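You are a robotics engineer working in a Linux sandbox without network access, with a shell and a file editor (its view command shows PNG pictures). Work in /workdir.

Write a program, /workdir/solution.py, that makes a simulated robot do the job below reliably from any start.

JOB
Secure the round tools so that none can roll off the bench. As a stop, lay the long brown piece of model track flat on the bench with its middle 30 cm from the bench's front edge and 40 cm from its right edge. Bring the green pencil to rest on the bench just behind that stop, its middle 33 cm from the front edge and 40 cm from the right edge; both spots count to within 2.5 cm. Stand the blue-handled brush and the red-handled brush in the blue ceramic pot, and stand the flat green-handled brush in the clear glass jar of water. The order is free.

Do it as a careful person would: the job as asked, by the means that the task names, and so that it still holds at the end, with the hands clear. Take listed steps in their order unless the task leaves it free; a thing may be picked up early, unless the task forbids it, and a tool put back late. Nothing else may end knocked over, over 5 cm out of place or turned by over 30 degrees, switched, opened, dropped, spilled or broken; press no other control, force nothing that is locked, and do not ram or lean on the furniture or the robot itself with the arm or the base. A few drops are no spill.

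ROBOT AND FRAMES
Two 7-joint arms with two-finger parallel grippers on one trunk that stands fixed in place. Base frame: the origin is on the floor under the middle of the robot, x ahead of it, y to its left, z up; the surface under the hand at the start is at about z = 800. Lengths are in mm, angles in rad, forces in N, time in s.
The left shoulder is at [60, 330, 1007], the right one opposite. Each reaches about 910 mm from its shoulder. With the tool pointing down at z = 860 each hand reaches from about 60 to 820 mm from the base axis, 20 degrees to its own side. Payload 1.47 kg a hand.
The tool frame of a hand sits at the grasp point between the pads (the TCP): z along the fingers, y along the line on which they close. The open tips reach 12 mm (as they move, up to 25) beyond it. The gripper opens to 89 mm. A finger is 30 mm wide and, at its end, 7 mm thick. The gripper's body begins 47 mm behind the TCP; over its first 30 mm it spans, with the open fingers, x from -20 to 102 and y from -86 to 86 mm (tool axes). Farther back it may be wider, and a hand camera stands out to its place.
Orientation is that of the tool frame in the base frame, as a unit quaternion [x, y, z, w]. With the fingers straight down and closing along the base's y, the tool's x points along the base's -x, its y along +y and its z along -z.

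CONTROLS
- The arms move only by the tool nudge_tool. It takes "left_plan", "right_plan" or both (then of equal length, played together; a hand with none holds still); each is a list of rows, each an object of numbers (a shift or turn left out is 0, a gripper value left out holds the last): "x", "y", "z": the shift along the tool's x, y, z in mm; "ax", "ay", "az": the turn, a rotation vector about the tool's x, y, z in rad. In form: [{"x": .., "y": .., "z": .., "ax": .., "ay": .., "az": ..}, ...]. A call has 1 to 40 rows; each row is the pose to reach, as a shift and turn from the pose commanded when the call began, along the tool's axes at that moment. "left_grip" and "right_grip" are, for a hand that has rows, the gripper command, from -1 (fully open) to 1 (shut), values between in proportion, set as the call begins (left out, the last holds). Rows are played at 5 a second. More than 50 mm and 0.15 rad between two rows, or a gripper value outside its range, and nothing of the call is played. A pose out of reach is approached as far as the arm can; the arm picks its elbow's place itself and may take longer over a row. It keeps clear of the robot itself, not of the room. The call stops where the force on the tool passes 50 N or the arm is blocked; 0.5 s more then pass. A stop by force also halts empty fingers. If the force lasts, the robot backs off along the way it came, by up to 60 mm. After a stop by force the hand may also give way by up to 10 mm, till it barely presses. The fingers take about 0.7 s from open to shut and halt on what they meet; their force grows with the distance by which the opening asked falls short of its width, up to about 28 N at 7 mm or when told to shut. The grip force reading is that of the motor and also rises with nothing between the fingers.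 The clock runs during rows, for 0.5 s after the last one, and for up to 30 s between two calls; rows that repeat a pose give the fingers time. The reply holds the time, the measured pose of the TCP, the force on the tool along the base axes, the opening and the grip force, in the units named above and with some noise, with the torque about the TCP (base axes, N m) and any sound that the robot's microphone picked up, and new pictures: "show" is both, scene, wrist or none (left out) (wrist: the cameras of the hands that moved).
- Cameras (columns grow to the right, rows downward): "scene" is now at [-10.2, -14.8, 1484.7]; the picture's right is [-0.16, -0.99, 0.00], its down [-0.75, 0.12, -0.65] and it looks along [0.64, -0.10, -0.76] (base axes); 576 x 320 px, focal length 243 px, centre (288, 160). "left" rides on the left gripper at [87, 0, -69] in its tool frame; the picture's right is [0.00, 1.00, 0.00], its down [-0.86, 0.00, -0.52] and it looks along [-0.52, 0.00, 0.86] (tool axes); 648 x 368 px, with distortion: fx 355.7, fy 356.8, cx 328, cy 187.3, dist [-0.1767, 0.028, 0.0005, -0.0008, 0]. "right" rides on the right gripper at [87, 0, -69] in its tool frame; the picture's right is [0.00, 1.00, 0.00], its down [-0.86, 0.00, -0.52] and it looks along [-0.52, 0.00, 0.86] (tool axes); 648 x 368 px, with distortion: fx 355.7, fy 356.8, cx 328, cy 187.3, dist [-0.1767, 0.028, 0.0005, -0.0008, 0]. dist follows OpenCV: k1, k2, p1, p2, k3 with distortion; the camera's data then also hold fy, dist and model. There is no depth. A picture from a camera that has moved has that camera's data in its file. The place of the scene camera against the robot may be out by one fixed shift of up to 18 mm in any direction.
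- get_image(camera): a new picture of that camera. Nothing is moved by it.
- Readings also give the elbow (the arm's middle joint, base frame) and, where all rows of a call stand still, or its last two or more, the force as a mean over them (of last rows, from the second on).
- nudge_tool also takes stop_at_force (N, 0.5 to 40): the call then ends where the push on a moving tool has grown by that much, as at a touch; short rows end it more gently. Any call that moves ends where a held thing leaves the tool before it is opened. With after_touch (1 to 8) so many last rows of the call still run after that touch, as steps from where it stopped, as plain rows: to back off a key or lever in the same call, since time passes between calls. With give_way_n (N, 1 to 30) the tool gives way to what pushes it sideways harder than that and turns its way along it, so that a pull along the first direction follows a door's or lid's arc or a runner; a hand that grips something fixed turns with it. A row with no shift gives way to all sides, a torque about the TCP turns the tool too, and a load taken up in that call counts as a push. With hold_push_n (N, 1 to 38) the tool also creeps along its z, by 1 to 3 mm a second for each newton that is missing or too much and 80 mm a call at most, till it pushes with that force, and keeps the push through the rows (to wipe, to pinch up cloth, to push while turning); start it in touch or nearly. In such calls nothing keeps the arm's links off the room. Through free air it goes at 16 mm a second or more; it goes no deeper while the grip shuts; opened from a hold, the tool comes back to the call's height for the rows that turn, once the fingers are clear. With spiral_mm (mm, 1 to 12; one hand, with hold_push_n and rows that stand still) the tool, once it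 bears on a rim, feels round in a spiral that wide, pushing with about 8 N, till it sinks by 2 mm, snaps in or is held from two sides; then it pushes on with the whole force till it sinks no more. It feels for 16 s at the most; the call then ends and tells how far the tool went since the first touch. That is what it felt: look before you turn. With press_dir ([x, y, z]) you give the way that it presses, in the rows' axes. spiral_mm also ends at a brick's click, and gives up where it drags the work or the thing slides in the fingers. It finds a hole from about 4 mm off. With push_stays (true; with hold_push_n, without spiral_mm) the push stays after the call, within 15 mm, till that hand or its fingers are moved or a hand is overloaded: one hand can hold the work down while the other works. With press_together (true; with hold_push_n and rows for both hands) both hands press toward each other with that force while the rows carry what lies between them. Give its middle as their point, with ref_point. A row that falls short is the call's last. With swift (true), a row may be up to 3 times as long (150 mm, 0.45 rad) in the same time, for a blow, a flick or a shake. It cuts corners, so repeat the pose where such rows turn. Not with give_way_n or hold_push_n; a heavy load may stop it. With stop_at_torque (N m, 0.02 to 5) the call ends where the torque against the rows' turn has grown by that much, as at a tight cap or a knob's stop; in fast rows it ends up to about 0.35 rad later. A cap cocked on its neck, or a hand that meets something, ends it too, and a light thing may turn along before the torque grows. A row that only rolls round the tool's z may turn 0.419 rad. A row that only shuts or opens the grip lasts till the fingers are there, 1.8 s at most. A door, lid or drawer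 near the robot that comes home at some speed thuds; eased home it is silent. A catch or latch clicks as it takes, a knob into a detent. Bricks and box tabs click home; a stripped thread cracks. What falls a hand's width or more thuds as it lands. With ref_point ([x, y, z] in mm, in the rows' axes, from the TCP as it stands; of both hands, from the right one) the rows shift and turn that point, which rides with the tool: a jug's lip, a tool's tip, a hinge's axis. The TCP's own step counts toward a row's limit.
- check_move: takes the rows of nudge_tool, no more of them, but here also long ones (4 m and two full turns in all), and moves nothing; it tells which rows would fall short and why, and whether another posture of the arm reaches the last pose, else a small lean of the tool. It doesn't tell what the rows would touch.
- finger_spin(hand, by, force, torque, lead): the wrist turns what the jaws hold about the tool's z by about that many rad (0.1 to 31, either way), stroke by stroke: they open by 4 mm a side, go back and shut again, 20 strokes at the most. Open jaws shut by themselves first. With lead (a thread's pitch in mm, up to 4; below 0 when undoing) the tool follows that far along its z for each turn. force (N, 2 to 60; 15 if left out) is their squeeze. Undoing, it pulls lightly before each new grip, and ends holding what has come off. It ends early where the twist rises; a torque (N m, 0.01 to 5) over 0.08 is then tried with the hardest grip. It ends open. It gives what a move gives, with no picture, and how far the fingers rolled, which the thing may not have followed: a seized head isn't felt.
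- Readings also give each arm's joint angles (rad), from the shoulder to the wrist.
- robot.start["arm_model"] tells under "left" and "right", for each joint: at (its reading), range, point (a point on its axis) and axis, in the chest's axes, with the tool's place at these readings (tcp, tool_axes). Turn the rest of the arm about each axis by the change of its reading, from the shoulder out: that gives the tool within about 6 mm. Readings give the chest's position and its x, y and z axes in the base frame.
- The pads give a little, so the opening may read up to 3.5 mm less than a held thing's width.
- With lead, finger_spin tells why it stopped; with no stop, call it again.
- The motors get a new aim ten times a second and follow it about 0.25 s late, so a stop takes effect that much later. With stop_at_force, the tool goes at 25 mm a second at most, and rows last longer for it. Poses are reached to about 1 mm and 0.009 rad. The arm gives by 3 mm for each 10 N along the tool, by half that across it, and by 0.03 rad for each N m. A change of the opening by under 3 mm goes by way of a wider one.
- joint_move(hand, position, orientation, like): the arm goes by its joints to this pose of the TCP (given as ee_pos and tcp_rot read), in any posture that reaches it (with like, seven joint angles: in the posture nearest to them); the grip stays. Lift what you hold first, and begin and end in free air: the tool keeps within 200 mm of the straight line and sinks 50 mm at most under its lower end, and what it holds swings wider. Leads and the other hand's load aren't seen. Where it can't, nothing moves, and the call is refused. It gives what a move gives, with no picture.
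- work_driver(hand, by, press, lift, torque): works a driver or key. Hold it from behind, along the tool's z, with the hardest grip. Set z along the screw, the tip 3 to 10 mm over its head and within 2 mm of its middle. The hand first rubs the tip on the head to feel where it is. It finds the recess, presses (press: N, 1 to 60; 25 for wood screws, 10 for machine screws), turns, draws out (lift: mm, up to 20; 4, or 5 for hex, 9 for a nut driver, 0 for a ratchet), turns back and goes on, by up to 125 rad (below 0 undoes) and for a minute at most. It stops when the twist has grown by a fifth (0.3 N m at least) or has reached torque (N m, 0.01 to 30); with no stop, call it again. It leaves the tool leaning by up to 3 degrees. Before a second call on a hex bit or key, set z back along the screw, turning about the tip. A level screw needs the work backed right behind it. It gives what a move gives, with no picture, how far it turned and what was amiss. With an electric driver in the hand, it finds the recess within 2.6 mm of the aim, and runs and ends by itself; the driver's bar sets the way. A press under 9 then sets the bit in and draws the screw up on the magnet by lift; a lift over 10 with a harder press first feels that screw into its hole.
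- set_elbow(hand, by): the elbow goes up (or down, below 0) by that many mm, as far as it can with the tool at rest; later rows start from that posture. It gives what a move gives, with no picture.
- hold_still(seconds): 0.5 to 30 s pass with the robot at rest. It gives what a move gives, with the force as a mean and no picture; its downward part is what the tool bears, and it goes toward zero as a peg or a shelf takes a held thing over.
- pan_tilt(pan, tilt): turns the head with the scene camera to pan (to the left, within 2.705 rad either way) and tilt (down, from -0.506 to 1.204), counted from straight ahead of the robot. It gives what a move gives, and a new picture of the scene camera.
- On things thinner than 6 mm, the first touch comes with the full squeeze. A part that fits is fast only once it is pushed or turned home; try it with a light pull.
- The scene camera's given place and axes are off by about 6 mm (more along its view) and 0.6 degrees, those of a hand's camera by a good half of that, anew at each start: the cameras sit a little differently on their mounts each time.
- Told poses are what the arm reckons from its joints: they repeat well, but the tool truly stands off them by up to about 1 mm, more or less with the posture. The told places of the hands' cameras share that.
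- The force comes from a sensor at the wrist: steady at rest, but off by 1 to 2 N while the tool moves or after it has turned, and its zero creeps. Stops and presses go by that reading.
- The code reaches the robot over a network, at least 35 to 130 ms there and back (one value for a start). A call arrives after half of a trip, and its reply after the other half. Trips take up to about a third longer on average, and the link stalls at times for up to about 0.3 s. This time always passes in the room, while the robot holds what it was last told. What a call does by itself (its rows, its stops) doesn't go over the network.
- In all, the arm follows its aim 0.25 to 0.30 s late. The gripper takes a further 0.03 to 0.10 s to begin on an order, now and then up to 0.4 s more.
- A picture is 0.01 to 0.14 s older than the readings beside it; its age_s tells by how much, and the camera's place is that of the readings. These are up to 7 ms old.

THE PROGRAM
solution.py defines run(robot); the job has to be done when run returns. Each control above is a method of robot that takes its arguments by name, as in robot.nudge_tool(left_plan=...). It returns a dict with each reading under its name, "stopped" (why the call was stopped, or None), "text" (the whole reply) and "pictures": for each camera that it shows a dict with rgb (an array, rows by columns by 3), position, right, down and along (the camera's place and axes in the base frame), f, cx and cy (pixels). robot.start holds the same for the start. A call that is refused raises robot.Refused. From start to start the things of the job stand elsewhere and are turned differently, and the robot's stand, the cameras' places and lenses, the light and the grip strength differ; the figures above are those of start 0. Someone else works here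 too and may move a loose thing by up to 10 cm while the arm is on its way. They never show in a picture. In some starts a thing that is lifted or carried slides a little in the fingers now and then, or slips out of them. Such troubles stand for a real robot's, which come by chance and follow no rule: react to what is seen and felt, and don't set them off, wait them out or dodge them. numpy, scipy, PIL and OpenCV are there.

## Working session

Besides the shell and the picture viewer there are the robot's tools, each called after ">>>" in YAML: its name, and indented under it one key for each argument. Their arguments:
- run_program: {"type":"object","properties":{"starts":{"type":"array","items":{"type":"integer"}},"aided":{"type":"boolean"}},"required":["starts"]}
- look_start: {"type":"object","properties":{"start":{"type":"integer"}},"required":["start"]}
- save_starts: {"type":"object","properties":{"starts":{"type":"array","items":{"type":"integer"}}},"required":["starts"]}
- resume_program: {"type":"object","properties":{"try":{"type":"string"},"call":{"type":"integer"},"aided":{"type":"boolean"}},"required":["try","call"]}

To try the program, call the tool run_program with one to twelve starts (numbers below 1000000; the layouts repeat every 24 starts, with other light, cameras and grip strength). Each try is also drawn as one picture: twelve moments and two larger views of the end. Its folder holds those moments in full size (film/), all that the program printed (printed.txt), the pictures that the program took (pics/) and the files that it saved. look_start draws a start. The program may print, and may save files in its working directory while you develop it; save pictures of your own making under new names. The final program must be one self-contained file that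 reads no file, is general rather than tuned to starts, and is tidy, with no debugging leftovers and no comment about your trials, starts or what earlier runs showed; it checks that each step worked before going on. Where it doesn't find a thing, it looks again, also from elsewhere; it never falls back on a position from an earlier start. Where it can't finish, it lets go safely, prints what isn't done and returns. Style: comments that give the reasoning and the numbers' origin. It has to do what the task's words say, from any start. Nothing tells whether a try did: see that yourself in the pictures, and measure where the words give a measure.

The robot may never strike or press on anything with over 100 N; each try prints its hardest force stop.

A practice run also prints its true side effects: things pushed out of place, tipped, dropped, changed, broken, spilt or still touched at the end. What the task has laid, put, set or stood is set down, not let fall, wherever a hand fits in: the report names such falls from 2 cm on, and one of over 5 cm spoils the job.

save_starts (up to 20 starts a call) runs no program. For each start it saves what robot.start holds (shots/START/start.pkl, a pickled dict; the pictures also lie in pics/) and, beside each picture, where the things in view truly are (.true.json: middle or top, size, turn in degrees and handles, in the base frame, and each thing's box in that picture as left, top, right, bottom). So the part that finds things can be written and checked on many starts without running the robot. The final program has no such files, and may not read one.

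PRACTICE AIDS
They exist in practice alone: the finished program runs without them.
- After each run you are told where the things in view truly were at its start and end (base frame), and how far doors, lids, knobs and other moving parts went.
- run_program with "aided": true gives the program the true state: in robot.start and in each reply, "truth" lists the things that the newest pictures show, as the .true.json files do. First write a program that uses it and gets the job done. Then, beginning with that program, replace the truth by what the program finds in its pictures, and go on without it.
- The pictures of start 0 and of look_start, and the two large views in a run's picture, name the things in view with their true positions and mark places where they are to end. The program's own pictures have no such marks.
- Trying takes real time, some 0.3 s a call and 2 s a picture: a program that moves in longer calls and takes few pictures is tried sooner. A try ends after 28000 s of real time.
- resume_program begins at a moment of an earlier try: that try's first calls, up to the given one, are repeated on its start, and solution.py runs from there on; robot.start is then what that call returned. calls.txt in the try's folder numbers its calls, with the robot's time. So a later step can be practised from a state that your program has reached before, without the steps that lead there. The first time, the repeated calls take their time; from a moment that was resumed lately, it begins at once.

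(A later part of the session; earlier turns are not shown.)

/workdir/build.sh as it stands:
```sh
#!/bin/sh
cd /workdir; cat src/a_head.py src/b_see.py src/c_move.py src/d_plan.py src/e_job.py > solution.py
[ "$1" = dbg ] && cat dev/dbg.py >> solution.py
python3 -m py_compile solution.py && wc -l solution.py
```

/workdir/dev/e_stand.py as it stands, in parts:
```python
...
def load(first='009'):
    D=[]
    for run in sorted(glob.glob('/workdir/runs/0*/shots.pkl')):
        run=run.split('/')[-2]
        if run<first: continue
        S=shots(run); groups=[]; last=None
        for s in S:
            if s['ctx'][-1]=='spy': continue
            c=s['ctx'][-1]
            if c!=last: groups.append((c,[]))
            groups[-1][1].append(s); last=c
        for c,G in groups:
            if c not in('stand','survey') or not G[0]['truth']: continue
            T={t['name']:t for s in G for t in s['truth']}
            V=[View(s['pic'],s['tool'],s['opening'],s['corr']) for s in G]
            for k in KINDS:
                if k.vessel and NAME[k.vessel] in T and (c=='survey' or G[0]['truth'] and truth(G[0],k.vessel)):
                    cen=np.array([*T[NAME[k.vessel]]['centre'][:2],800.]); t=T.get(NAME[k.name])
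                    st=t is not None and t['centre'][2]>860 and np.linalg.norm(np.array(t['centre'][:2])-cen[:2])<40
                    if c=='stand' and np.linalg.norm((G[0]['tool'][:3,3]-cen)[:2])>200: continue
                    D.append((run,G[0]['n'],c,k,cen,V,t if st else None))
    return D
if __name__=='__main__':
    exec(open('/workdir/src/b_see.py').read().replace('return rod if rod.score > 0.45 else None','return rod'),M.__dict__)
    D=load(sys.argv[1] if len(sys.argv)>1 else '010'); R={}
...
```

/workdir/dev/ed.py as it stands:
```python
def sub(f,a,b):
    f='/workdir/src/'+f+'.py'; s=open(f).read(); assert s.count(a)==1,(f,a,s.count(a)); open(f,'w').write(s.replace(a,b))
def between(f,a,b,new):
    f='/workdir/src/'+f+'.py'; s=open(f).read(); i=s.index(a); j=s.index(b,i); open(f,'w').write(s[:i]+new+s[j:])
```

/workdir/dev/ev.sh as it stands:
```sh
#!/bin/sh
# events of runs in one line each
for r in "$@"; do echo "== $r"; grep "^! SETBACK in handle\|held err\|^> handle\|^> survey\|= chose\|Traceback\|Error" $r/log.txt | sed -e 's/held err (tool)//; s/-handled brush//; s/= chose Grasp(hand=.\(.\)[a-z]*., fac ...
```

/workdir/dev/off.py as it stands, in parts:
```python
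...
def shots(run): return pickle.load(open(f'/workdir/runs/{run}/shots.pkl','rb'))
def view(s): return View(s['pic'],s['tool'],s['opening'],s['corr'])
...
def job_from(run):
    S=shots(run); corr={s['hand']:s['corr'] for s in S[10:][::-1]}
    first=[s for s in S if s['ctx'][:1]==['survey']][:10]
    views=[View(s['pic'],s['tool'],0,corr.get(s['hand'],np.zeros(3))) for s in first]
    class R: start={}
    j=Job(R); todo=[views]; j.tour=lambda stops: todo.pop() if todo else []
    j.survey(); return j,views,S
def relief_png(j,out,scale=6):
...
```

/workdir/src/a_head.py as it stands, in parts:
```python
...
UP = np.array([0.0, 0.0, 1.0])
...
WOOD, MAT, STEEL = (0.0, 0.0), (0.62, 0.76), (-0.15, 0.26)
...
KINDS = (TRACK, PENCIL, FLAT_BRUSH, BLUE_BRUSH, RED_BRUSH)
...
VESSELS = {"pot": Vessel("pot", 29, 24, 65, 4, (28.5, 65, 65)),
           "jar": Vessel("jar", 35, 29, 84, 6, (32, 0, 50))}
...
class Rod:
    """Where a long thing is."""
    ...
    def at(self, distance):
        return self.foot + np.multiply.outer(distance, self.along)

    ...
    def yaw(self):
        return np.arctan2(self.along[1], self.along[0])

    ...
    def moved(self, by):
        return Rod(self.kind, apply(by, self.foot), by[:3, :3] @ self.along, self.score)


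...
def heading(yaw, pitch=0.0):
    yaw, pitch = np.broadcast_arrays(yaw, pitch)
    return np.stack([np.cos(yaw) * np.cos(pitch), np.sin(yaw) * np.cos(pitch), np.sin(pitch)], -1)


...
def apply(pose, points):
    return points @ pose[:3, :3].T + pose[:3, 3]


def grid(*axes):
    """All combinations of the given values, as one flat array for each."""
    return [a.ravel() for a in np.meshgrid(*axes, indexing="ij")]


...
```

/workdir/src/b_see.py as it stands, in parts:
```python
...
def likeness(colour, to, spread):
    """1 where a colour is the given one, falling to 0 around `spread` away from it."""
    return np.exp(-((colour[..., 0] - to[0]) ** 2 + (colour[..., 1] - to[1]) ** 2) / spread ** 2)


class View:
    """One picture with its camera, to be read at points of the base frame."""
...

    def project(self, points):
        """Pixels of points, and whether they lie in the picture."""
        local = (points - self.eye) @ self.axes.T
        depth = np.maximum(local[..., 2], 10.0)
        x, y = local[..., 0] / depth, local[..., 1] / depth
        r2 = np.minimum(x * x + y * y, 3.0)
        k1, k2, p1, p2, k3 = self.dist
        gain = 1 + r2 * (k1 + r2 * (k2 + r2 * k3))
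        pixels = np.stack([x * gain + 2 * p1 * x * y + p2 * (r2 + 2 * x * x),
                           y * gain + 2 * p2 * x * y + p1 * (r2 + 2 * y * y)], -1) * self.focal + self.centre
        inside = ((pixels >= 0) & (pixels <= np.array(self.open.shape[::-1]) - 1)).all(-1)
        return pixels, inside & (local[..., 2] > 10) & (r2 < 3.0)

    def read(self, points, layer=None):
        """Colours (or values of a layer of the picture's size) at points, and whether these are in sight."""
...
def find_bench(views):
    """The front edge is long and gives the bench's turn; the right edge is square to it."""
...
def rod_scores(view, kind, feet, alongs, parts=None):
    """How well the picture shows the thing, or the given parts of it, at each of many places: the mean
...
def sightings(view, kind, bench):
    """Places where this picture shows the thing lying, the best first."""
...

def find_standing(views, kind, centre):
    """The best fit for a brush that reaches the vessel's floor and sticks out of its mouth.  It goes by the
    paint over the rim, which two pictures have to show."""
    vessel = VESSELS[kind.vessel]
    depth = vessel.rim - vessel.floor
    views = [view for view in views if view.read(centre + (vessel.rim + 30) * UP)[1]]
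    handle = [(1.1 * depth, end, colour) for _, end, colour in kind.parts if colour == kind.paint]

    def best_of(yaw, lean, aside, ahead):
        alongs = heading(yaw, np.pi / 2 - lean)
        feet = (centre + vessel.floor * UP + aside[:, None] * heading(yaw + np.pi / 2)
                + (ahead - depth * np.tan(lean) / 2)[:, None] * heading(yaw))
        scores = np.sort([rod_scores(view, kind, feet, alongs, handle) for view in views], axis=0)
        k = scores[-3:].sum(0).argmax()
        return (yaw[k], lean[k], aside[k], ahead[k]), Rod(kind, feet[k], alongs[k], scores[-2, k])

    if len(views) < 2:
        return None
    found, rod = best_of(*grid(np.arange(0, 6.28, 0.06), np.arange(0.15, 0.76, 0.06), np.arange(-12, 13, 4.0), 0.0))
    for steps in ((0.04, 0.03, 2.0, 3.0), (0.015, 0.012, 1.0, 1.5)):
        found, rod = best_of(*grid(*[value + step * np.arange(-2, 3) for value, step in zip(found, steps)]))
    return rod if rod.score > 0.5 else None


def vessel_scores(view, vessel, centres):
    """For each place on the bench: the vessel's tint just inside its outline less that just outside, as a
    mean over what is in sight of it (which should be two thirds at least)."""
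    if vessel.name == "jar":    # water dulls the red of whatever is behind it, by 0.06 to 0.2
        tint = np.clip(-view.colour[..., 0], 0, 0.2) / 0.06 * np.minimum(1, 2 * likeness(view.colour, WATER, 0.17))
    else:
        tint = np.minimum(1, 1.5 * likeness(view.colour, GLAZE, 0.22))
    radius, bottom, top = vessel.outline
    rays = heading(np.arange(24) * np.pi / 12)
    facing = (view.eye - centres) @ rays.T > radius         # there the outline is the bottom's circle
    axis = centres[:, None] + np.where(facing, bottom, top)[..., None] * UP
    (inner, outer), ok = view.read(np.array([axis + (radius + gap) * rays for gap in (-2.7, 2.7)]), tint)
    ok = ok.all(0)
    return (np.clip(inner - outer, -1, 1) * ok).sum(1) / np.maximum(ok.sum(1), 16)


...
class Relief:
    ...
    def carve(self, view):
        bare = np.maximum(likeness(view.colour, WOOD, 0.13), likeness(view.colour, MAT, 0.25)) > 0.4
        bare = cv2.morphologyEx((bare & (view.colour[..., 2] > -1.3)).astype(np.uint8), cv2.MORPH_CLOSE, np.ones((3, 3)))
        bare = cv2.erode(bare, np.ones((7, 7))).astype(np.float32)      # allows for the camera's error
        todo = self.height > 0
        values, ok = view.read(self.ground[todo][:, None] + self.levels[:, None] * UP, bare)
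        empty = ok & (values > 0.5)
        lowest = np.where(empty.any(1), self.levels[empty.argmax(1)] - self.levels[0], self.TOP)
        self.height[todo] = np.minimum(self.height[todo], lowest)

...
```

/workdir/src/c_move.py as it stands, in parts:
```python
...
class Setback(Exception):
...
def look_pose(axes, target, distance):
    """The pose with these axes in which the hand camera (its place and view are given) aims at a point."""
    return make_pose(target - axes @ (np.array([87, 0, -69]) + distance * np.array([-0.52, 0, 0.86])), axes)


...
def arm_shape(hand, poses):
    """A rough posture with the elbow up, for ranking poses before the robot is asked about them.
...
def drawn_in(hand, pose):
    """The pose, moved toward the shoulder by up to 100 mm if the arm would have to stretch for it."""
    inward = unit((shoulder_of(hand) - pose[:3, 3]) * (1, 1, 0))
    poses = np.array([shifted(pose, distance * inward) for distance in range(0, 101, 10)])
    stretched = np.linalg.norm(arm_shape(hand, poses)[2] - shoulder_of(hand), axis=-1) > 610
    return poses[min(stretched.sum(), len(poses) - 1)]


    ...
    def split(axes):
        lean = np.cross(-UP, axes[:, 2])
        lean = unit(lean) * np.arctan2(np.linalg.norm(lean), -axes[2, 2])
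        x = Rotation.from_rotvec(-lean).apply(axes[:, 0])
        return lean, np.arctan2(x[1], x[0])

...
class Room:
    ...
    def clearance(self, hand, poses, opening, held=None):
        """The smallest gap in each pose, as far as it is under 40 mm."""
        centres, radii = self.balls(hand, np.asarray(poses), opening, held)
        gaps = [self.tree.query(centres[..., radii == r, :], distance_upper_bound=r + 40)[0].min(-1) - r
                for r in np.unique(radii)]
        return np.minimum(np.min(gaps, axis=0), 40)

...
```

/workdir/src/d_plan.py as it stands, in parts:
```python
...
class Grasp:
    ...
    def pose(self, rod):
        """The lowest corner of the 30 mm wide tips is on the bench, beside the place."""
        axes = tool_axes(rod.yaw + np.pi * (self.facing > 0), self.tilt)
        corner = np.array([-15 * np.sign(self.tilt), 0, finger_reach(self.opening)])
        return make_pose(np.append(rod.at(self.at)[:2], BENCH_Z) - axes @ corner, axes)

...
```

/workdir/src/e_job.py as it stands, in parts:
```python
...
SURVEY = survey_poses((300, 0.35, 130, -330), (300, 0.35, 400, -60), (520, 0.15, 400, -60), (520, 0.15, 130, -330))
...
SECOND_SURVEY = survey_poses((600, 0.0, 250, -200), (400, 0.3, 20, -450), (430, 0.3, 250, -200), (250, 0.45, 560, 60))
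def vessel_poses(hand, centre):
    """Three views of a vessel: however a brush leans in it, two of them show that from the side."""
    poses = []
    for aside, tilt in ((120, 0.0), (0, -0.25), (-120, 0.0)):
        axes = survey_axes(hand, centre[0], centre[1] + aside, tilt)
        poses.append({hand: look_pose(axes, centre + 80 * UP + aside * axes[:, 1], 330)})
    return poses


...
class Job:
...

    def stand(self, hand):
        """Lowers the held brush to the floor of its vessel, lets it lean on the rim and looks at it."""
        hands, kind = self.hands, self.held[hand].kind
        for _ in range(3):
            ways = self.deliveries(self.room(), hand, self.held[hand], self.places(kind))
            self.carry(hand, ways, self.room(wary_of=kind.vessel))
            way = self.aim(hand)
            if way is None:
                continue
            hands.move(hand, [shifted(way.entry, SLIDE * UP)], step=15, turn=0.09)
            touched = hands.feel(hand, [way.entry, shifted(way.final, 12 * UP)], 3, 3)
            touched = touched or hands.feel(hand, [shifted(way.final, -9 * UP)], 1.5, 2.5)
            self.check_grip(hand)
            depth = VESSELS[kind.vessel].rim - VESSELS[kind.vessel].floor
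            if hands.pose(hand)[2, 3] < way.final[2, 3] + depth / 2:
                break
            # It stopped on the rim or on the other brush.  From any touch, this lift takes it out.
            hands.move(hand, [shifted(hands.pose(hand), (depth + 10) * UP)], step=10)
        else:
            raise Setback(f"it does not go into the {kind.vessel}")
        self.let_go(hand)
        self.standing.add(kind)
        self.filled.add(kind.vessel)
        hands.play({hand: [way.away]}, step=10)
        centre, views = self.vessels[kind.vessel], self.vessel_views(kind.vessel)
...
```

```bash
cd /workdir; sh dev/ev.sh runs/012*; grep -h "STANDING" runs/012*/log.txt | cut -c1-150 | head -60
```

```text
== runs/012_start11
 > survey 
 > track  G(r -1 0 87)
 > pencil  G(l 1 0 86)
 > green  G(l 1 0.65 120)
 > blue  G(r 1 0.65 98)
 > red  = chose None G(r 1 0 60) G(r 1 0.3 89) > survey 
== runs/012_start27
 > survey 
 > track  G(r 1 0 87) !! the right hand did not get there: stopped in row 16 (right hand): the held thing left the tool > survey 
 > track  G(r 1 0 105)
 > pencil  G(l -1 0 86) !! it is not between the fingers > survey 
 > pencil  G(l -1 0 86)
 > green  G(l 1 0.65 112)
 > blue  G(r 1 0.65 98)
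 > red  = chose None G(r 1 0.3 78) G(r 1 0.5 89) > survey 
== runs/012_start3
 > survey 
 > track  G(r 1 0 87)
 > pencil  G(r 1 -0.3 86)
 > green  G(l 1 0.65 112)
 > blue  G(r 1 0.65 98)
 > red  = chose None G(r 1 0 60) G(r 1 0.5 89) G(r 1 0.5 89) > survey 
== runs/012_start4
 > survey 
 > track  G(r -1 0 87)
 > pencil  G(l -1 -0.3 86)
 > green  G(l 1 0.65 112)
 > blue  G(r 1 0.65 98)
 > red  G(r 1 0.3 89) G(r 1 0.5 89) > survey 
= green-handled brush mid[733.3 102.3 886.3] yaw-2 pitch58 s0.93 ERR[-5.7 -1.7  2.3] true yaw179.0 tilt56 STANDING
= green-handled brush mid[733.3 102.3 886.3] yaw-2 pitch58 s0.93 ERR[-5.7 -1.7  2.3] true yaw179.0 tilt56 STANDING
= blue-handled brush mid[421.6 314.7 883.6] yaw35 pitch62 s0.92 ERR[-7.4 -5.3  6.6] true yaw36.0 tilt54 STANDING
= green-handled brush mid[733.3 102.3 886.3] yaw-2 pitch58 s0.93 ERR[-5.7 -1.7  2.3] true yaw179.0 tilt56 STANDING
= blue-handled brush mid[418.  314.  881.5] yaw32 pitch59 s0.91 ERR[-10.   -7.    3.5] true yaw33.0 tilt57 STANDING
= red-handled brush mid[384.9 311.9 874.4] yaw107 pitch56 s0.84 ERR[ -5.1 -13.1  -0.6] true yaw107.0 tilt62 STANDING
= green-handled brush mid[734.7 102.4 887.8] yaw-3 pitch59 s0.92 ERR[-4.3 -1.6  3.8] true yaw179.0 tilt56 STANDING
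= blue-handled brush mid[424.3 315.9 878.9] yaw34 pitch56 s0.92 ERR[-3.7 -5.1  0.9] true yaw33.0 tilt57 STANDING
= red-handled brush mid[389.2 318.  876.6] yaw103 pitch59 s0.96 ERR[-0.8 -7.   1.6] true yaw107.0 tilt62 STANDING
= green-handled brush mid[595.  106.9 883.8] yaw-12 pitch55 s0.94 ERR[-8.  -1.1 -0.2] true yaw167.0 tilt56 STANDING
= green-handled brush mid[595.  106.9 883.8] yaw-12 pitch55 s0.94 ERR[-8.  -1.1 -0.2] true yaw167.0 tilt56 STANDING
= blue-handled brush mid[349.7 428.4 883.8] yaw103 pitch62 s0.96 ERR[-4.3 -5.6  6.8] true yaw90.0 tilt54 STANDING
= green-handled brush mid[595.  106.9 883.8] yaw-12 pitch55 s0.94 ERR[-8.  -1.1 -0.2] true yaw167.0 tilt56 STANDING
= blue-handled brush mid[346.5 422.4 883.3] yaw100 pitch62 s0.97 ERR[ -6.5 -11.6   5.3] true yaw90.0 tilt55 STANDING
= red-handled brush mid[356.6 417.7 878.9] yaw90 pitch62 s0.88 ERR[ -5.4 -12.3   3.9] true yaw83.0 tilt88 STANDING
= green-handled brush mid[599.1 106.7 883.8] yaw-14 pitch55 s0.93 ERR[-3.9 -1.3 -0.2] true yaw167.0 tilt56 STANDING
= blue-handled brush mid[344.7 418.4 884.3] yaw101 pitch63 s0.97 ERR[ -8.3 -15.6   6.3] true yaw90.0 tilt55 STANDING
= red-handled brush mid[357.3 419.4 876.6] yaw85 pitch59 s0.91 ERR[ -4.7 -10.6   1.6] true yaw83.0 tilt88 STANDING
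= green-handled brush mid[597.4 108.6 884.7] yaw-15 pitch56 s0.97 ERR[-5.6  1.6  0.7] true yaw166.0 tilt56 STANDING
= green-handled brush mid[597.4 108.6 884.7] yaw-15 pitch56 s0.97 ERR[-5.6  1.6  0.7] true yaw166.0 tilt56 STANDING
= blue-handled brush mid[351.8 432.7 878.6] yaw102 pitch56 s0.99 ERR[-2.2 -7.3 -3.4] true yaw91.0 tilt49 STANDING
= green-handled brush mid[597.4 108.6 884.7] yaw-15 pitch56 s0.97 ERR[-5.6  1.6  0.7] true yaw166.0 tilt56 STANDING
= blue-handled brush mid[348.3 433.1 882. ] yaw123 pitch60 s0.97 ERR[-1.7 -0.9  2. ] true yaw113.0 tilt61 STANDING
= red-handled brush mid[364.  407.8 879.6] yaw38 pitch63 s0.80 ERR[-13.  -11.2   5.6] true yaw39.0 tilt55 STANDING
= green-handled brush mid[600.2 108.4 883.1] yaw-15 pitch54 s0.98 ERR[-2.8  1.4 -0.9] true yaw166.0 tilt56 STANDING
= blue-handled brush mid[348.1 430.3 882.5] yaw128 pitch61 s0.97 ERR[-1.9 -3.7  2.5] true yaw113.0 tilt61 STANDING
= red-handled brush mid[368.1 413.7 873. ] yaw36 pitch54 s0.94 ERR[-8.9 -5.3 -1. ] true yaw39.0 tilt55 STANDING
= green-handled brush mid[721.9  95.8 881.4] yaw12 pitch53 s0.96 ERR[-4.1 -0.2 -2.6] true yaw-167.0 tilt56 STANDING
= green-handled brush mid[721.9  95.8 881.4] yaw12 pitch53 s0.96 ERR[-4.1 -0.2 -2.6] true yaw-167.0 tilt56 STANDING
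= blue-handled brush mid[430.2 136.3 869.1] yaw-18 pitch46 s0.92 ERR[-7.8  3.3 -8.9] true yaw-19.0 tilt54 STANDING
= green-handled brush mid[721.9  95.8 881.4] yaw12 pitch53 s0.96 ERR[-4.1 -0.2 -2.6] true yaw-167.0 tilt56 STANDING
= blue-handled brush mid[431.1 135.7 872. ] yaw-21 pitch49 s0.90 ERR[-6.9  1.7 -6. ] true yaw-21.0 tilt54 STANDING
= red-handled brush mid[423.4 125.6 871.5] yaw-27 pitch53 s0.86 ERR[-4.6  1.6 -3.5] true yaw-31.0 tilt78 STANDING
= green-handled brush mid[723.4  95.1 883.1] yaw13 pitch54 s0.95 ERR[-2.6 -0.9 -0.9] true yaw-167.0 tilt56 STANDING
= blue-handled brush mid[434.6 135.5 872.7] yaw-21 pitch50 s0.91 ERR[-3.4  1.5 -5.3] true yaw-21.0 tilt54 STANDING
= red-handled brush mid[425.1 124.9 874.2] yaw-29 pitch56 s0.87 ERR[-2.9  0.9 -0.8] true yaw-31.0 tilt78 STANDING
```

View /workdir/runs/012_start27/film.png

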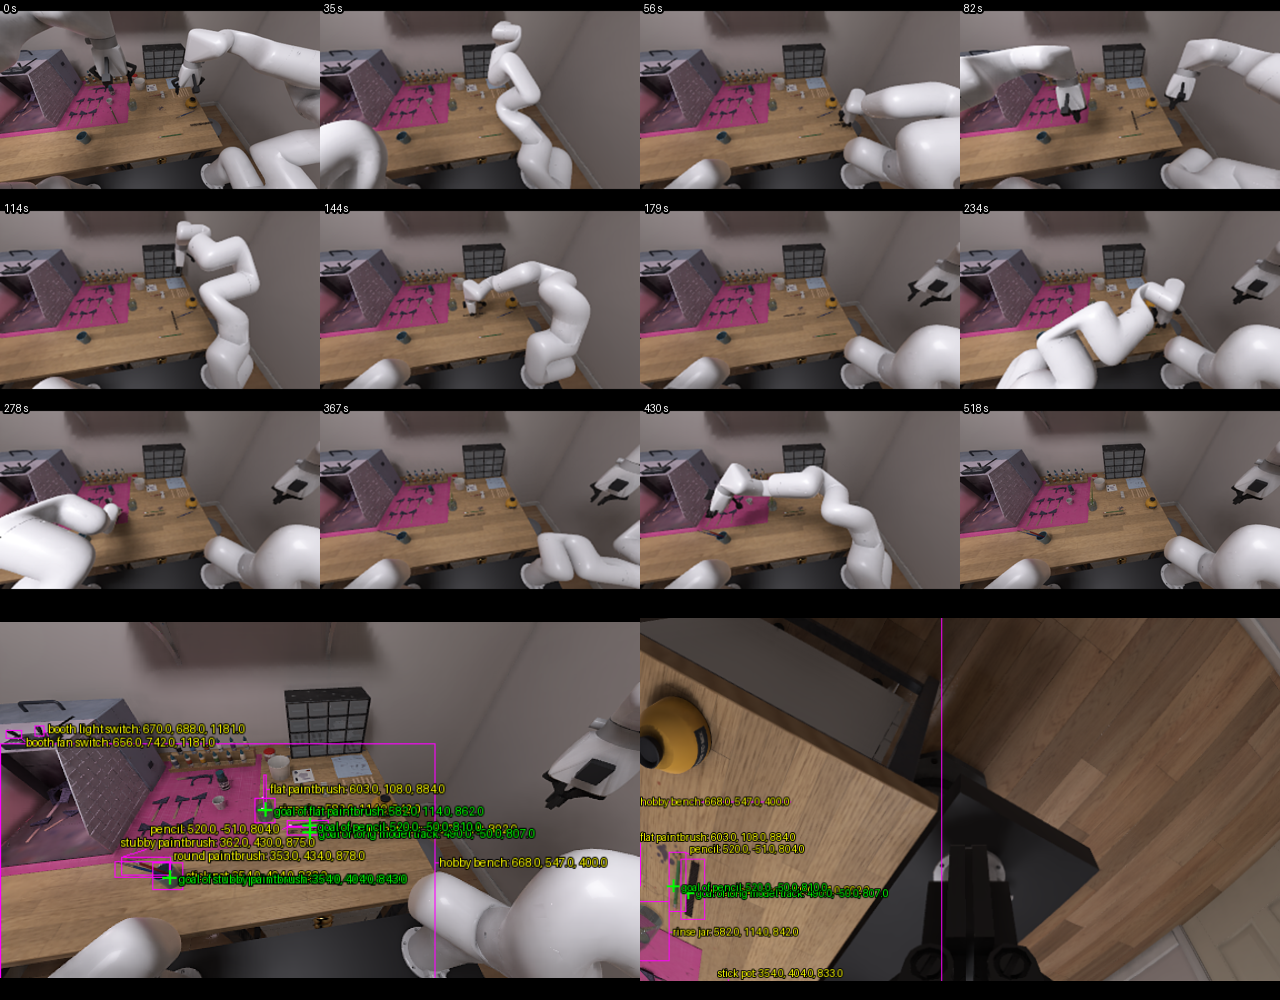

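```bash
cd /workdir; python - <<'E'
import pickle,numpy as np,cv2
from PIL import Image
rows=[]
for run,which in (('011_start27',0),('011_start27',1),('011_start8',2),('010_start5',1),('010_start7',2)):
    S=pickle.load(open(f'runs/{run}/shots.pkl','rb'))
    G=[];last=-9
    for s in S:
        if s['ctx'][-2:]==['stand','spy']:
            if s['n']>last+2: G.append([])
            G[-1].append(s); last=s['n']
    g=G[which]; print(run,[s['n'] for s in g])
    ims=[cv2.resize(np.asarray(s['pic']['rgb'],np.uint8),None,fx=.7,fy=.7) for s in (g[0],g[1],g[-1])]
    rows.append(np.hstack(ims))
Image.fromarray(np.vstack(rows)).save('/tmp/a.png')
E
```

```text
011_start27 [113, 114, 115]
011_start27 [193, 194, 195]
011_start8 [147, 148, 149]
010_start5 [113, 114, 115]
010_start7 [140, 141, 142]
```

View /tmp/a.png

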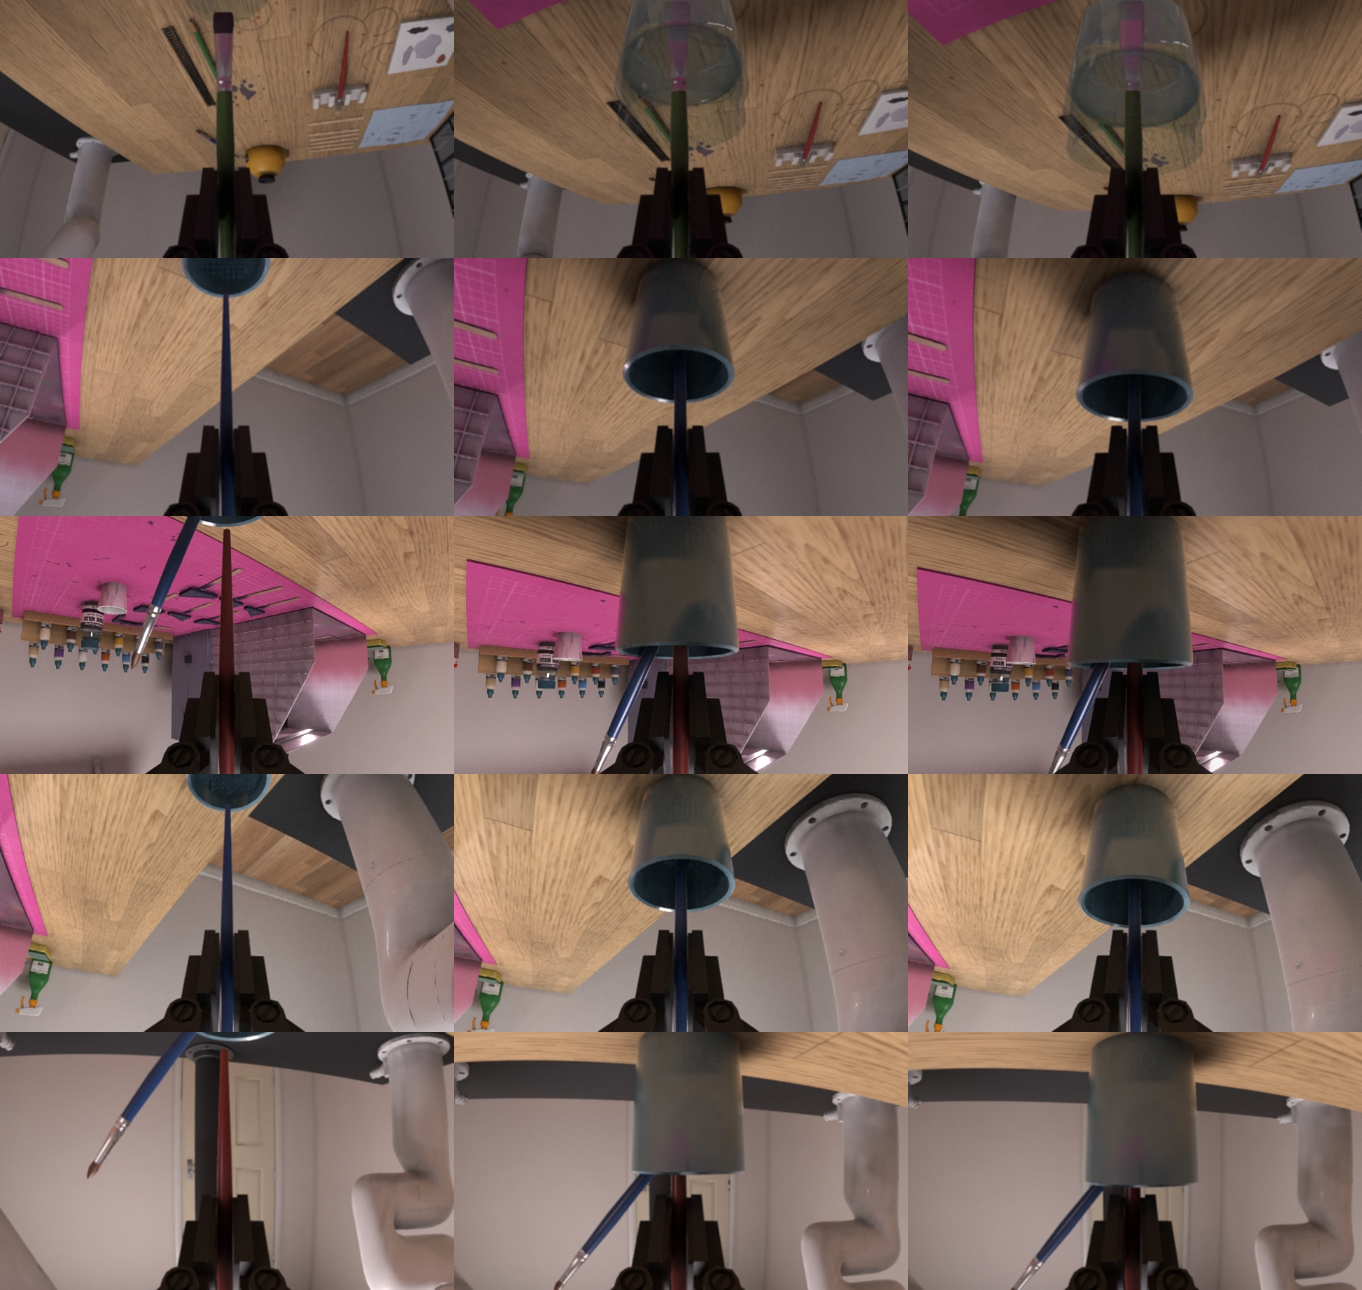

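```bash
cd /workdir; cat > /tmp/t4.py <<'E'
import sys,glob; sys.path.insert(0,'/workdir/dev')
from off import *
K={k.name:k for k in KINDS}
for run in sorted(glob.glob('/workdir/runs/01[01]*/shots.pkl')):
    run=run.split('/')[-2]; S=shots(run); G=[];last=-9
    for s in S:
        if s['ctx'][-2:]==['stand','spy']:
            if s['n']>last+2: G.append([])
            G[-1].append(s); last=s['n']
    for g in G:
        out=[]
        for s,asides in ((g[-1],(0,-60,60)),(g[0],(0,))):
            v=view(s); name,foot,along=s['held'][s['hand']]; rod=Rod(K[name],foot,along).moved(s['tool'])
            for a in asides:
                d,y=grid(np.arange(15,41,5.),np.array([-18,-15,-12,12,15,18.]))
                c,ok=v.read(rod.at(d)+(y+a)[:,None]*s['tool'][:3,1])
                bare=(np.maximum(likeness(c,WOOD,0.13),likeness(c,MAT,0.25))>0.4)&(c[:,2]>-1.3)
                out.append(f'{max(bare[y<0].mean(),bare[y>0].mean()):.2f}')
                if a==0 and s is g[-1]: col=np.median(c,0)
        print(run,name[:5],out,col)
E
python /tmp/t4.py
```

```text
010_start1 green ['0.67', '1.00', '1.00', '0.72'] [-0.11  0.03  0.07]
010_start1 blue- ['0.00', '1.00', '1.00', '1.00'] [-0.12  0.22 -0.73]
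010_start1 red-h ['0.39', '1.00', '1.00', '1.00'] [ 0.01  0.31 -0.69]
010_start2 green ['0.33', '1.00', '1.00', '0.94'] [-0.14  0.1  -0.31]
010_start2 blue- ['0.11', '1.00', '0.00', '0.94'] [-0.13  0.12 -0.64]
010_start2 red-h ['0.06', '1.00', '0.00', '0.33'] [-0.19  0.17 -0.59]
010_start5 green ['0.06', '1.00', '1.00', '0.78'] [-0.14  0.14 -0.3 ]
010_start5 blue- ['0.00', '1.00', '0.39', '1.00'] [-0.15  0.15 -0.68]
010_start5 red-h ['0.39', '1.00', '0.28', '0.89'] [-0.12  0.15 -0.64]
010_start6 green ['0.00', '0.72', '1.00', '1.00'] [-0.2   0.16  0.33]
010_start6 blue- ['0.00', '1.00', '1.00', '1.00'] [-0.16  0.15 -0.55]
010_start6 red-h ['0.00', '0.78', '1.00', '0.17'] [-0.18  0.2  -0.75]
010_start7 green ['0.00', '1.00', '1.00', '0.94'] [-0.17  0.14  0.12]
010_start7 blue- ['0.00', '1.00', '0.00', '0.00'] [-0.15  0.13 -0.67]
010_start7 red-h ['0.00', '0.00', '0.00', '1.00'] [-0.16  0.19 -0.6 ]
011_start10 green ['0.00', '1.00', '1.00', '0.89'] [-0.15  0.21 -0.39]
011_start10 blue- ['0.00', '1.00', '1.00', '0.72'] [-0.19  0.3  -0.4 ]
011_start10 red-h ['0.56', '1.00', '1.00', '0.56'] [-0.16  0.28 -0.32]
011_start11 blue- ['0.00', '1.00', '1.00', '1.00'] [-0.12  0.23 -0.7 ]
011_start11 red-h ['0.17', '0.94', '1.00', '0.94'] [-0.06  0.16 -0.61]
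011_start27 green ['0.06', '1.00', '1.00', '1.00'] [-0.16  0.13 -0.3 ]
011_start27 blue- ['0.00', '1.00', '1.00', '1.00'] [-0.16  0.21 -0.72]
011_start27 red-h ['0.17', '1.00', '1.00', '1.00'] [-0.14  0.18 -0.66]
011_start28 green ['0.00', '1.00', '1.00', '0.83'] [-0.15  0.16 -0.39]
011_start28 blue- ['0.00', '1.00', '1.00', '1.00'] [-0.14  0.15 -0.8 ]
011_start28 red-h ['0.44', '1.00', '1.00', '1.00'] [-0.13  0.11 -0.76]
011_start8 green ['0.00', '1.00', '1.00', '0.17'] [-0.19  0.2  -0.2 ]
011_start8 blue- ['0.00', '1.00', '1.00', '0.83'] [-0.17  0.18 -0.53]
011_start8 red-h ['0.00', '1.00', '1.00', '0.78'] [-0.15  0.16 -0.76]
011_start9 green ['0.06', '1.00', '1.00', '0.94'] [-0.13  0.1  -0.37]
011_start9 blue- ['0.00', '1.00', '1.00', '0.83'] [-0.15  0.29 -0.57]
011_start9 red-h ['0.06', '1.00', '1.00', '0.67'] [-0.14  0.28 -0.58]
```

```bash
cd /workdir; PYTHONPATH=dev python - <<'E'
from ed import *
sub('b_see','''    def project(self, points):''','''    def bare(self):
        """1 where the picture shows nothing but the bench's wood or its mat."""
        plain = np.maximum(likeness(self.colour, WOOD, 0.13), likeness(self.colour, MAT, 0.25)) > 0.4
        return (plain & (self.colour[..., 2] > -1.3)).astype(np.float32)

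    def project(self, points):''')
between('b_see','        bare = np.maximum(likeness(view.colour, WOOD, 0.13)','        todo = self.height','''        bare = cv2.morphologyEx(view.bare(), cv2.MORPH_CLOSE, np.ones((3, 3)))
        bare = cv2.erode(bare, np.ones((7, 7)))         # allows for the camera's error
''')
between('b_see','def find_standing','def vessel_scores','''def find_standing(views, kind, centre):
    """The best fit for a brush that reaches the vessel's floor and sticks out of its mouth."""
    vessel = VESSELS[kind.vessel]
    depth = vessel.rim - vessel.floor
    views = [view for view in views if view.read(centre + (vessel.rim + 30) * UP)[1]]
    over_rim = [(max(start, 1.1 * depth), end, colour) for start, end, colour in kind.parts if end > 1.1 * depth]

    def best_of(yaw, lean, aside, ahead):
        alongs = heading(yaw, np.pi / 2 - lean)
        feet = (centre + vessel.floor * UP + aside[:, None] * heading(yaw + np.pi / 2)
                + (ahead - depth * np.tan(lean) / 2)[:, None] * heading(yaw))
        scores = np.sort([rod_scores(view, kind, feet, alongs, over_rim) for view in views], axis=0)
        k = scores[-3:].sum(0).argmax()
        return (yaw[k], lean[k], aside[k], ahead[k]), feet[[k]], alongs[[k]]

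    if len(views) < 2:
        return None
    found, foot, along = best_of(*grid(np.arange(0, 6.28, 0.06), np.arange(0.15, 0.76, 0.06), np.arange(-12, 13, 4.0), 0.0))
    for steps in ((0.04, 0.03, 2.0, 3.0), (0.015, 0.012, 1.0, 1.5)):
        found, foot, along = best_of(*grid(*[value + step * np.arange(-2, 3) for value, step in zip(found, steps)]))
    # The ferrule helps to place it but mirrors its surroundings: it is the paint that two pictures must show.
    score = sorted(rod_scores(view, kind, foot, along, over_rim[:1])[0] for view in views)[-2]
    return Rod(kind, foot[0], along[0], score) if score > 0.5 else None


''')
sub('e_job','''    def stand(self, hand):''','''    def in_vessel(self, hand):
        """Whether something hides the bench on both sides of the held brush's foot, as its vessel would."""
        view = self.hands.view(hand)
        along, aside = grid(np.arange(15, 41, 5.0), (-18, -15, -12, 12, 15, 18))
        beside = apply(self.hands.pose(hand), self.held[hand].at(along) + np.outer(aside, (0, 1, 0)))
        return view.read(beside, view.bare())[0].mean() < 0.8

    def stand(self, hand):''')
sub('e_job','''way.final[2, 3] + depth / 2:
                break
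            # It stopped on the rim or on the other brush.  From any touch, this lift takes it out.''','''way.final[2, 3] + depth / 2 and self.in_vessel(hand):
                break
            # It stopped on the rim, on the other brush or beside the vessel.  This lift takes it clear.''')
E
./build.sh dbg
sed -i "s/replace('return rod if rod.score > 0.45 else None','return rod')/replace('if score > 0.5 else None','')/; s/if c not in('stand','survey')/if c not in('survey',)/" dev/e_stand.py; time python dev/e_stand.py 010 | grep -v "no views"
python - <<'E'
import sys; sys.path.insert(0,'/workdir/dev')
from off import *
j,v,S=job_from('011_start10'); relief_png(j,'/tmp/a.png',5)
room=j.room()
for c in ([310,486,800],[400,490,800],[450,450,800],[200,490,800],[750,150,800],[750,0,800]):
    print(c,[ (p['left'][:3,3].round(),room.clearance('left',[p['left']],0).round(),arm_shape('left',p['left'])[0].round(2)) for p in vessel_poses('left',np.array(c,float))])
for st in SURVEY+SECOND_SURVEY: print([(room.clearance(h,[p],0).round()) for h,p in st.items()])
E
```

```text
1447 solution.py
('blue-handled brush', 'survey', False) 30 [0.34 0.22 0.21 0.21 0.2  0.2  0.19 0.19 0.19 0.18 0.18 0.17] err max 0 ('011_start27', 152)
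('blue-handled brush', 'survey', True) 15 [0.71 0.79 0.8  0.83 0.89 0.9  0.91 0.91 0.92 0.93 0.94 0.94] err max 7.1 ('011_start10', 182)
('green-handled brush', 'survey', False) 12 [0.2  0.2  0.17 0.17 0.04 0.02 0.01 0.01 0.01 0.01 0.01 0.  ] err max 0 ('012_start27', 39)
('green-handled brush', 'survey', True) 15 [0.8  0.8  0.81 0.86 0.88 0.9  0.9  0.91 0.92 0.92 0.93 0.95] err max 7.0 ('011_start27', 255)
('red-handled brush', 'survey', False) 30 [0.22 0.22 0.2  0.2  0.15 0.15 0.14 0.12 0.11 0.11 0.1  0.09] err max 0 ('012_start4', 2)
('red-handled brush', 'survey', True) 15 [0.76 0.78 0.78 0.82 0.82 0.83 0.84 0.84 0.87 0.87 0.87 0.91] err max 7.4 ('010_start7', 153)
real	0m58.273s
user	0m55.415s
sys	0m4.708s
Traceback (most recent call last):
  File "<stdin>", line 3, in <module>
  File "/workdir/dev/off.py", line 19, in job_from
    j.survey(); return j,views,S
    ~~~~~~~~^^
  File "solution_src", line 930, in survey
  File "solution_src", line 634, in pose
KeyError: 'left_ee_pos'
```

View /tmp/a.png

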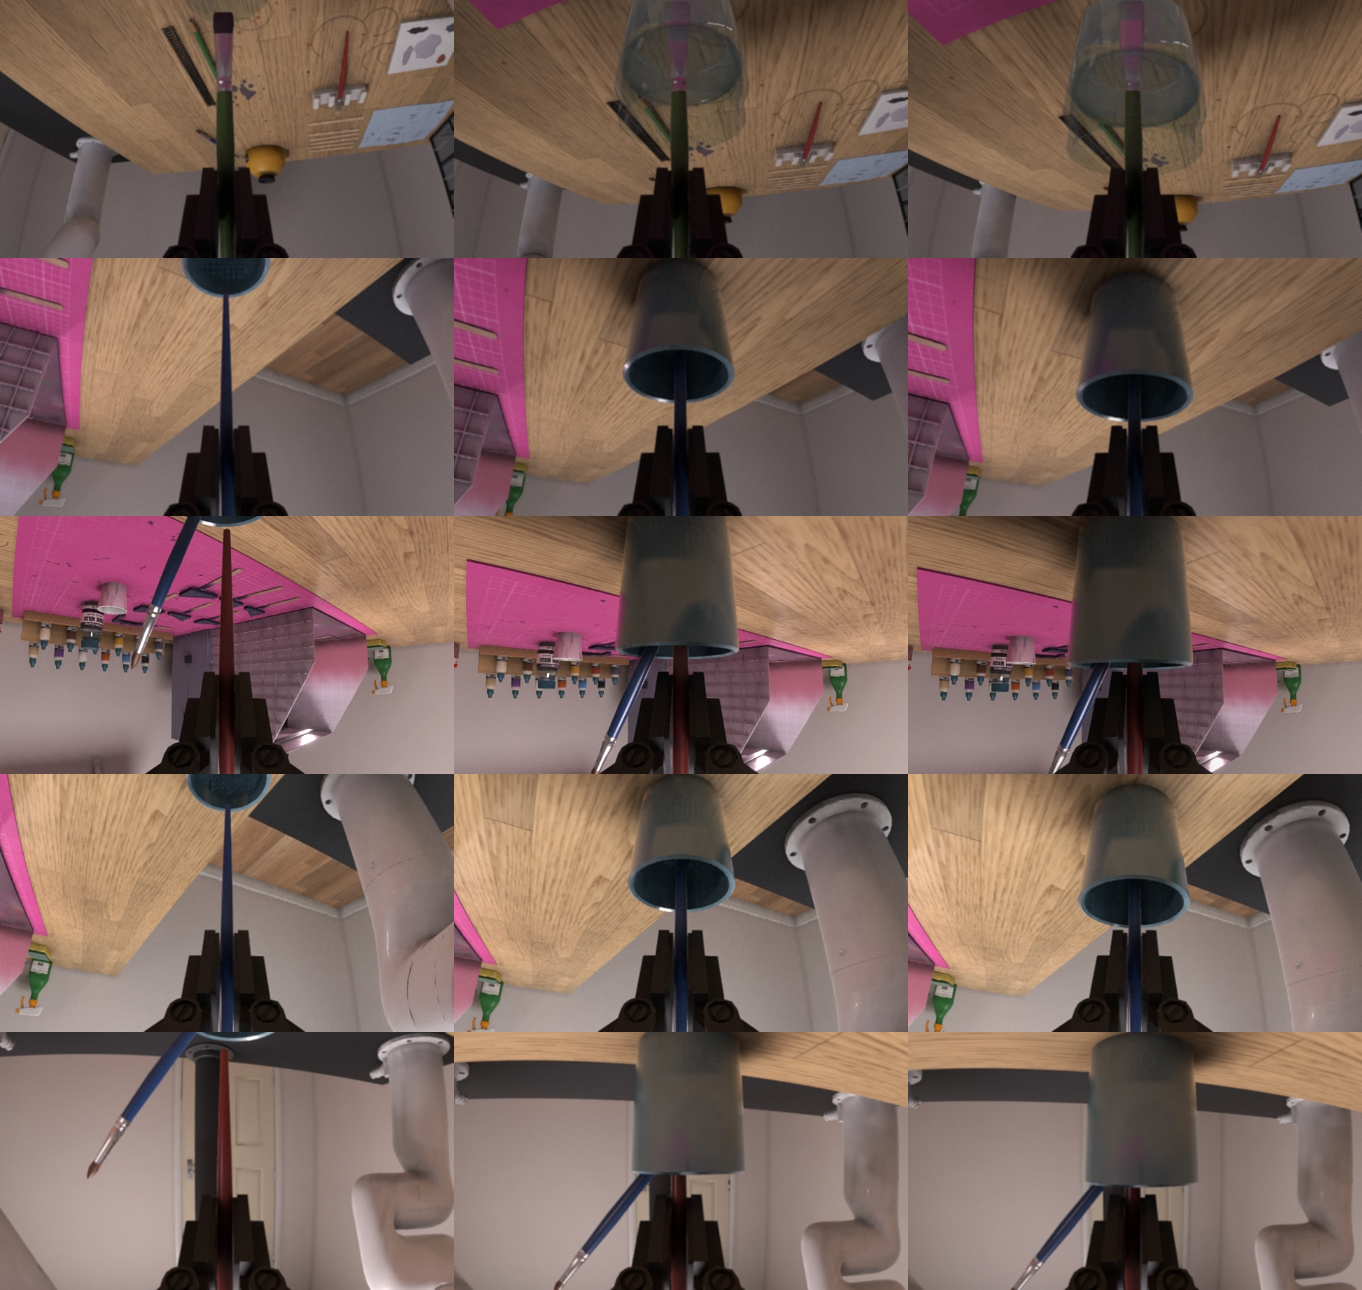

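```bash
cd /workdir; sed -i "s/class R: start={}/class R: start={h+k:v for h in SIDE for k,v in (('_ee_pos',[300,0,1100]),('_tcp_rot',[0,1,0,0]))}/" dev/off.py
python - <<'E'
import sys; sys.path.insert(0,'/workdir/dev')
from off import *
j,v,S=job_from('011_start10'); relief_png(j,'/tmp/r.png',5)
room=j.room()
for c in ([310,486,800],[400,490,800],[450,450,800],[200,490,800],[750,150,800],[750,0,800]):
    print(c,[ (p['left'][:3,3].round(),room.clearance('left',[p['left']],0).round(),float(arm_shape('left',p['left'])[0].round(2))) for p in vessel_poses('left',np.array(c,float))])
for st in SURVEY+SECOND_SURVEY: print([(room.clearance(h,[p],0).round()) for h,p in st.items()])
E
```

```text
[310, 486, 800] [(array([ 176.,  425., 1095.]), array([40.]), 1.0), (array([ 250.,  365., 1067.]), array([40.]), 1.0), (array([ 322.,  340., 1095.]), array([40.]), 1.0)]
[400, 490, 800] [(array([ 259.,  449., 1095.]), array([40.]), 1.0), (array([ 326.,  377., 1067.]), array([40.]), 1.0), (array([ 408.,  343., 1095.]), array([40.]), 1.0)]
[450, 450, 800] [(array([ 305.,  429., 1095.]), array([40.]), 1.0), (array([ 361.,  349., 1067.]), array([40.]), 1.0), (array([ 441.,  303., 1095.]), array([40.]), 1.0)]
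[200, 490, 800] [(array([  88.,  395., 1095.]), array([40.]), 1.0), (array([ 177.,  357., 1067.]), array([40.]), 1.0), (array([ 231.,  347., 1095.]), array([40.]), 1.0)]
[750, 150, 800] [(array([ 621.,  220., 1095.]), array([40.]), 0.92), (array([ 621.,  111., 1067.]), array([40.]), 1.0), (array([ 683.,   19., 1095.]), array([40.]), -1.2)]
[750, 0, 800] [(array([ 638.,   95., 1095.]), array([40.]), 0.05), (array([ 616.,  -14., 1067.]), array([40.]), 0.8), (array([ 665., -120., 1095.]), array([40.]), -2.23)]
[array([40.]), array([40.])]
[array([40.]), array([40.])]
[array([40.]), array([40.])]
[array([40.]), array([40.])]
[array([40.]), array([37.])]
[array([40.]), array([40.])]
[array([40.]), array([40.])]
[array([40.]), array([40.])]
[array([40.]), array([40.])]
```

View /tmp/r.png

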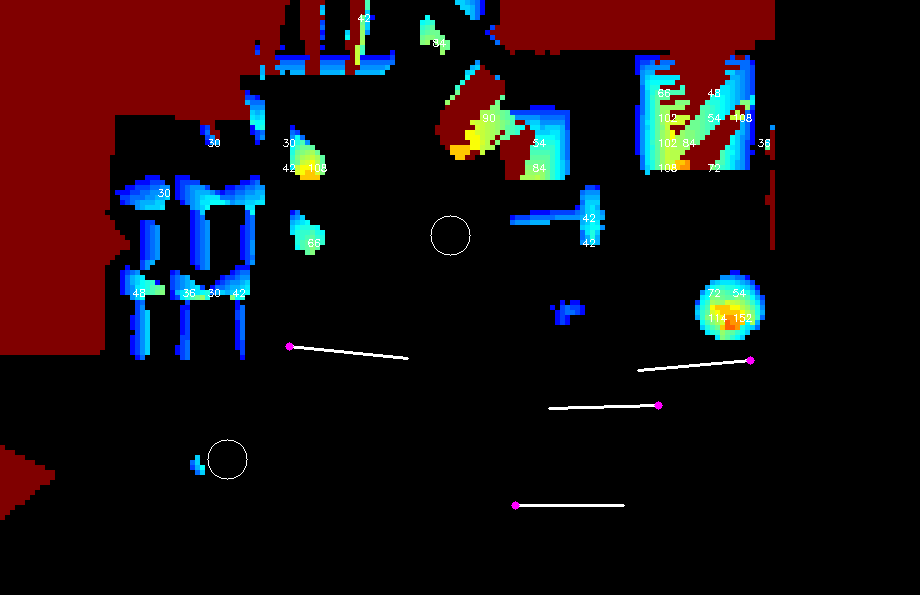

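```bash
cd /workdir; PYTHONPATH=dev python - <<'E'
from ed import *
sub('e_job','''poses.append({hand: look_pose(axes, centre + 80 * UP + aside * axes[:, 1], 330)})''','''poses.append({hand: drawn_in(hand, look_pose(axes, centre + 80 * UP + aside * axes[:, 1], 330))})''')
E
cat > dev/e_surv.py <<'E'
import sys,glob; sys.path.insert(0,'/workdir/dev')
from off import *
for run in sorted(glob.glob('/workdir/runs/0*/shots.pkl')):
    run=run.split('/')[-2]
    if run<sys.argv[1]: continue
    S=shots(run); corr={s['hand']:s['corr'] for s in S[10:][::-1]}
    n=next(i for i,s in enumerate(S) if s['ctx'][:1]!=['survey'])
    V=[View(s['pic'],s['tool'],0,corr[s['hand']]) for s in S[:10]]
    b=find_bench(V); o=f'{run} n{n} {b.corner[:2].round()} {np.degrees(b.yaw):.1f}'
    for k in KINDS:
        sc=sorted([r.score for v in V for r in sightings(v,k,b)],reverse=True)
        o+=f' | {k.name[:3]} '+' '.join(f'{x*100:.0f}' for x in sc[:5])
    print(o,flush=True)
E
time python dev/e_surv.py 010
```

```text
010_start1 n10 [ 187. -444.] -0.5 | tra 97 96 95 93 | pen 97 97 95 76 55 | gre 96 94 91 89 75 | blu 88 82 78 74 74 | red 79 74 70
010_start2 n10 [ 238. -447.] 0.0 | tra 99 97 97 97 94 | pen 96 89 89 66 | gre 96 96 94 54 | blu 91 84 83 77 76 | red 80 73 66
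010_start5 n10 [ 189. -496.] -0.1 | tra 96 71 58 47 | pen 97 95 86 72 64 | gre 96 95 93 88 61 | blu 91 88 | red 83 74 70 66 51
010_start6 n10 [ 189. -447.] -0.1 | tra 99 99 96 92 67 | pen 97 96 94 68 61 | gre 98 96 95 95 65 | blu 96 93 89 | red 82 73 68
010_start7 n10 [ 187. -450.] 0.0 | tra 99 99 98 88 69 | pen 97 97 96 96 95 | gre 94 93 92 | blu 88 81 75 71 | red 80 71 66
011_start10 n18 [ 191. -398.] 0.0 | tra 98 98 97 89 60 | pen 97 94 85 72 62 | gre 96 94 94 71 70 | blu 89 86 85 80 75 | red 76 69
011_start11 n10 [ 185. -449.] -0.2 | tra 97 95 94 82 71 | pen 98 97 94 87 74 | gre 94 93 93 92 86 | blu 91 86 84 74 49 | red 79 75 70 48
011_start27 n10 [ 189. -450.] 0.0 | tra 87 65 | pen 97 96 91 91 76 | gre 96 96 95 93 75 | blu 86 86 83 78 65 | red 79 73 66
011_start28 n10 [ 188. -451.] 0.0 | tra 99 98 96 89 83 | pen 94 93 93 | gre 95 90 80 57 | blu 93 92 65 | red 78 76 73
011_start8 n18 [ 190. -398.] 0.0 | tra 94 59 | pen 97 96 95 91 73 | gre 96 94 94 82 75 | blu 94 93 91 76 | red 77 71
011_start9 n10 [ 190. -448.] 0.0 | tra 88 85 84 | pen 98 96 95 95 86 | gre 97 89 81 63 | blu 89 87 74 | red 82 74 62
012_start11 n10 [ 185. -449.] -0.2 | tra 97 95 94 82 68 | pen 97 97 94 85 74 | gre 94 94 92 86 | blu 91 86 84 74 50 | red 79 76 70 46
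012_start27 n10 [ 189. -451.] 0.0 | tra 87 65 | pen 97 96 91 89 76 | gre 96 95 95 92 76 | blu 86 85 83 77 65 | red 81 73 67
012_start3 n10 [ 188. -448.] -0.1 | tra 88 64 | pen 97 97 94 93 76 | gre 98 97 97 95 75 | blu 89 87 87 78 71 | red 83 74 73
012_start4 n10 [ 189. -448.] -0.1 | tra 98 98 97 72 | pen 97 93 89 | gre 97 95 92 | blu 87 84 | red 82 71 65
real	1m20.485s
user	1m20.884s
sys	0m1.682s
```

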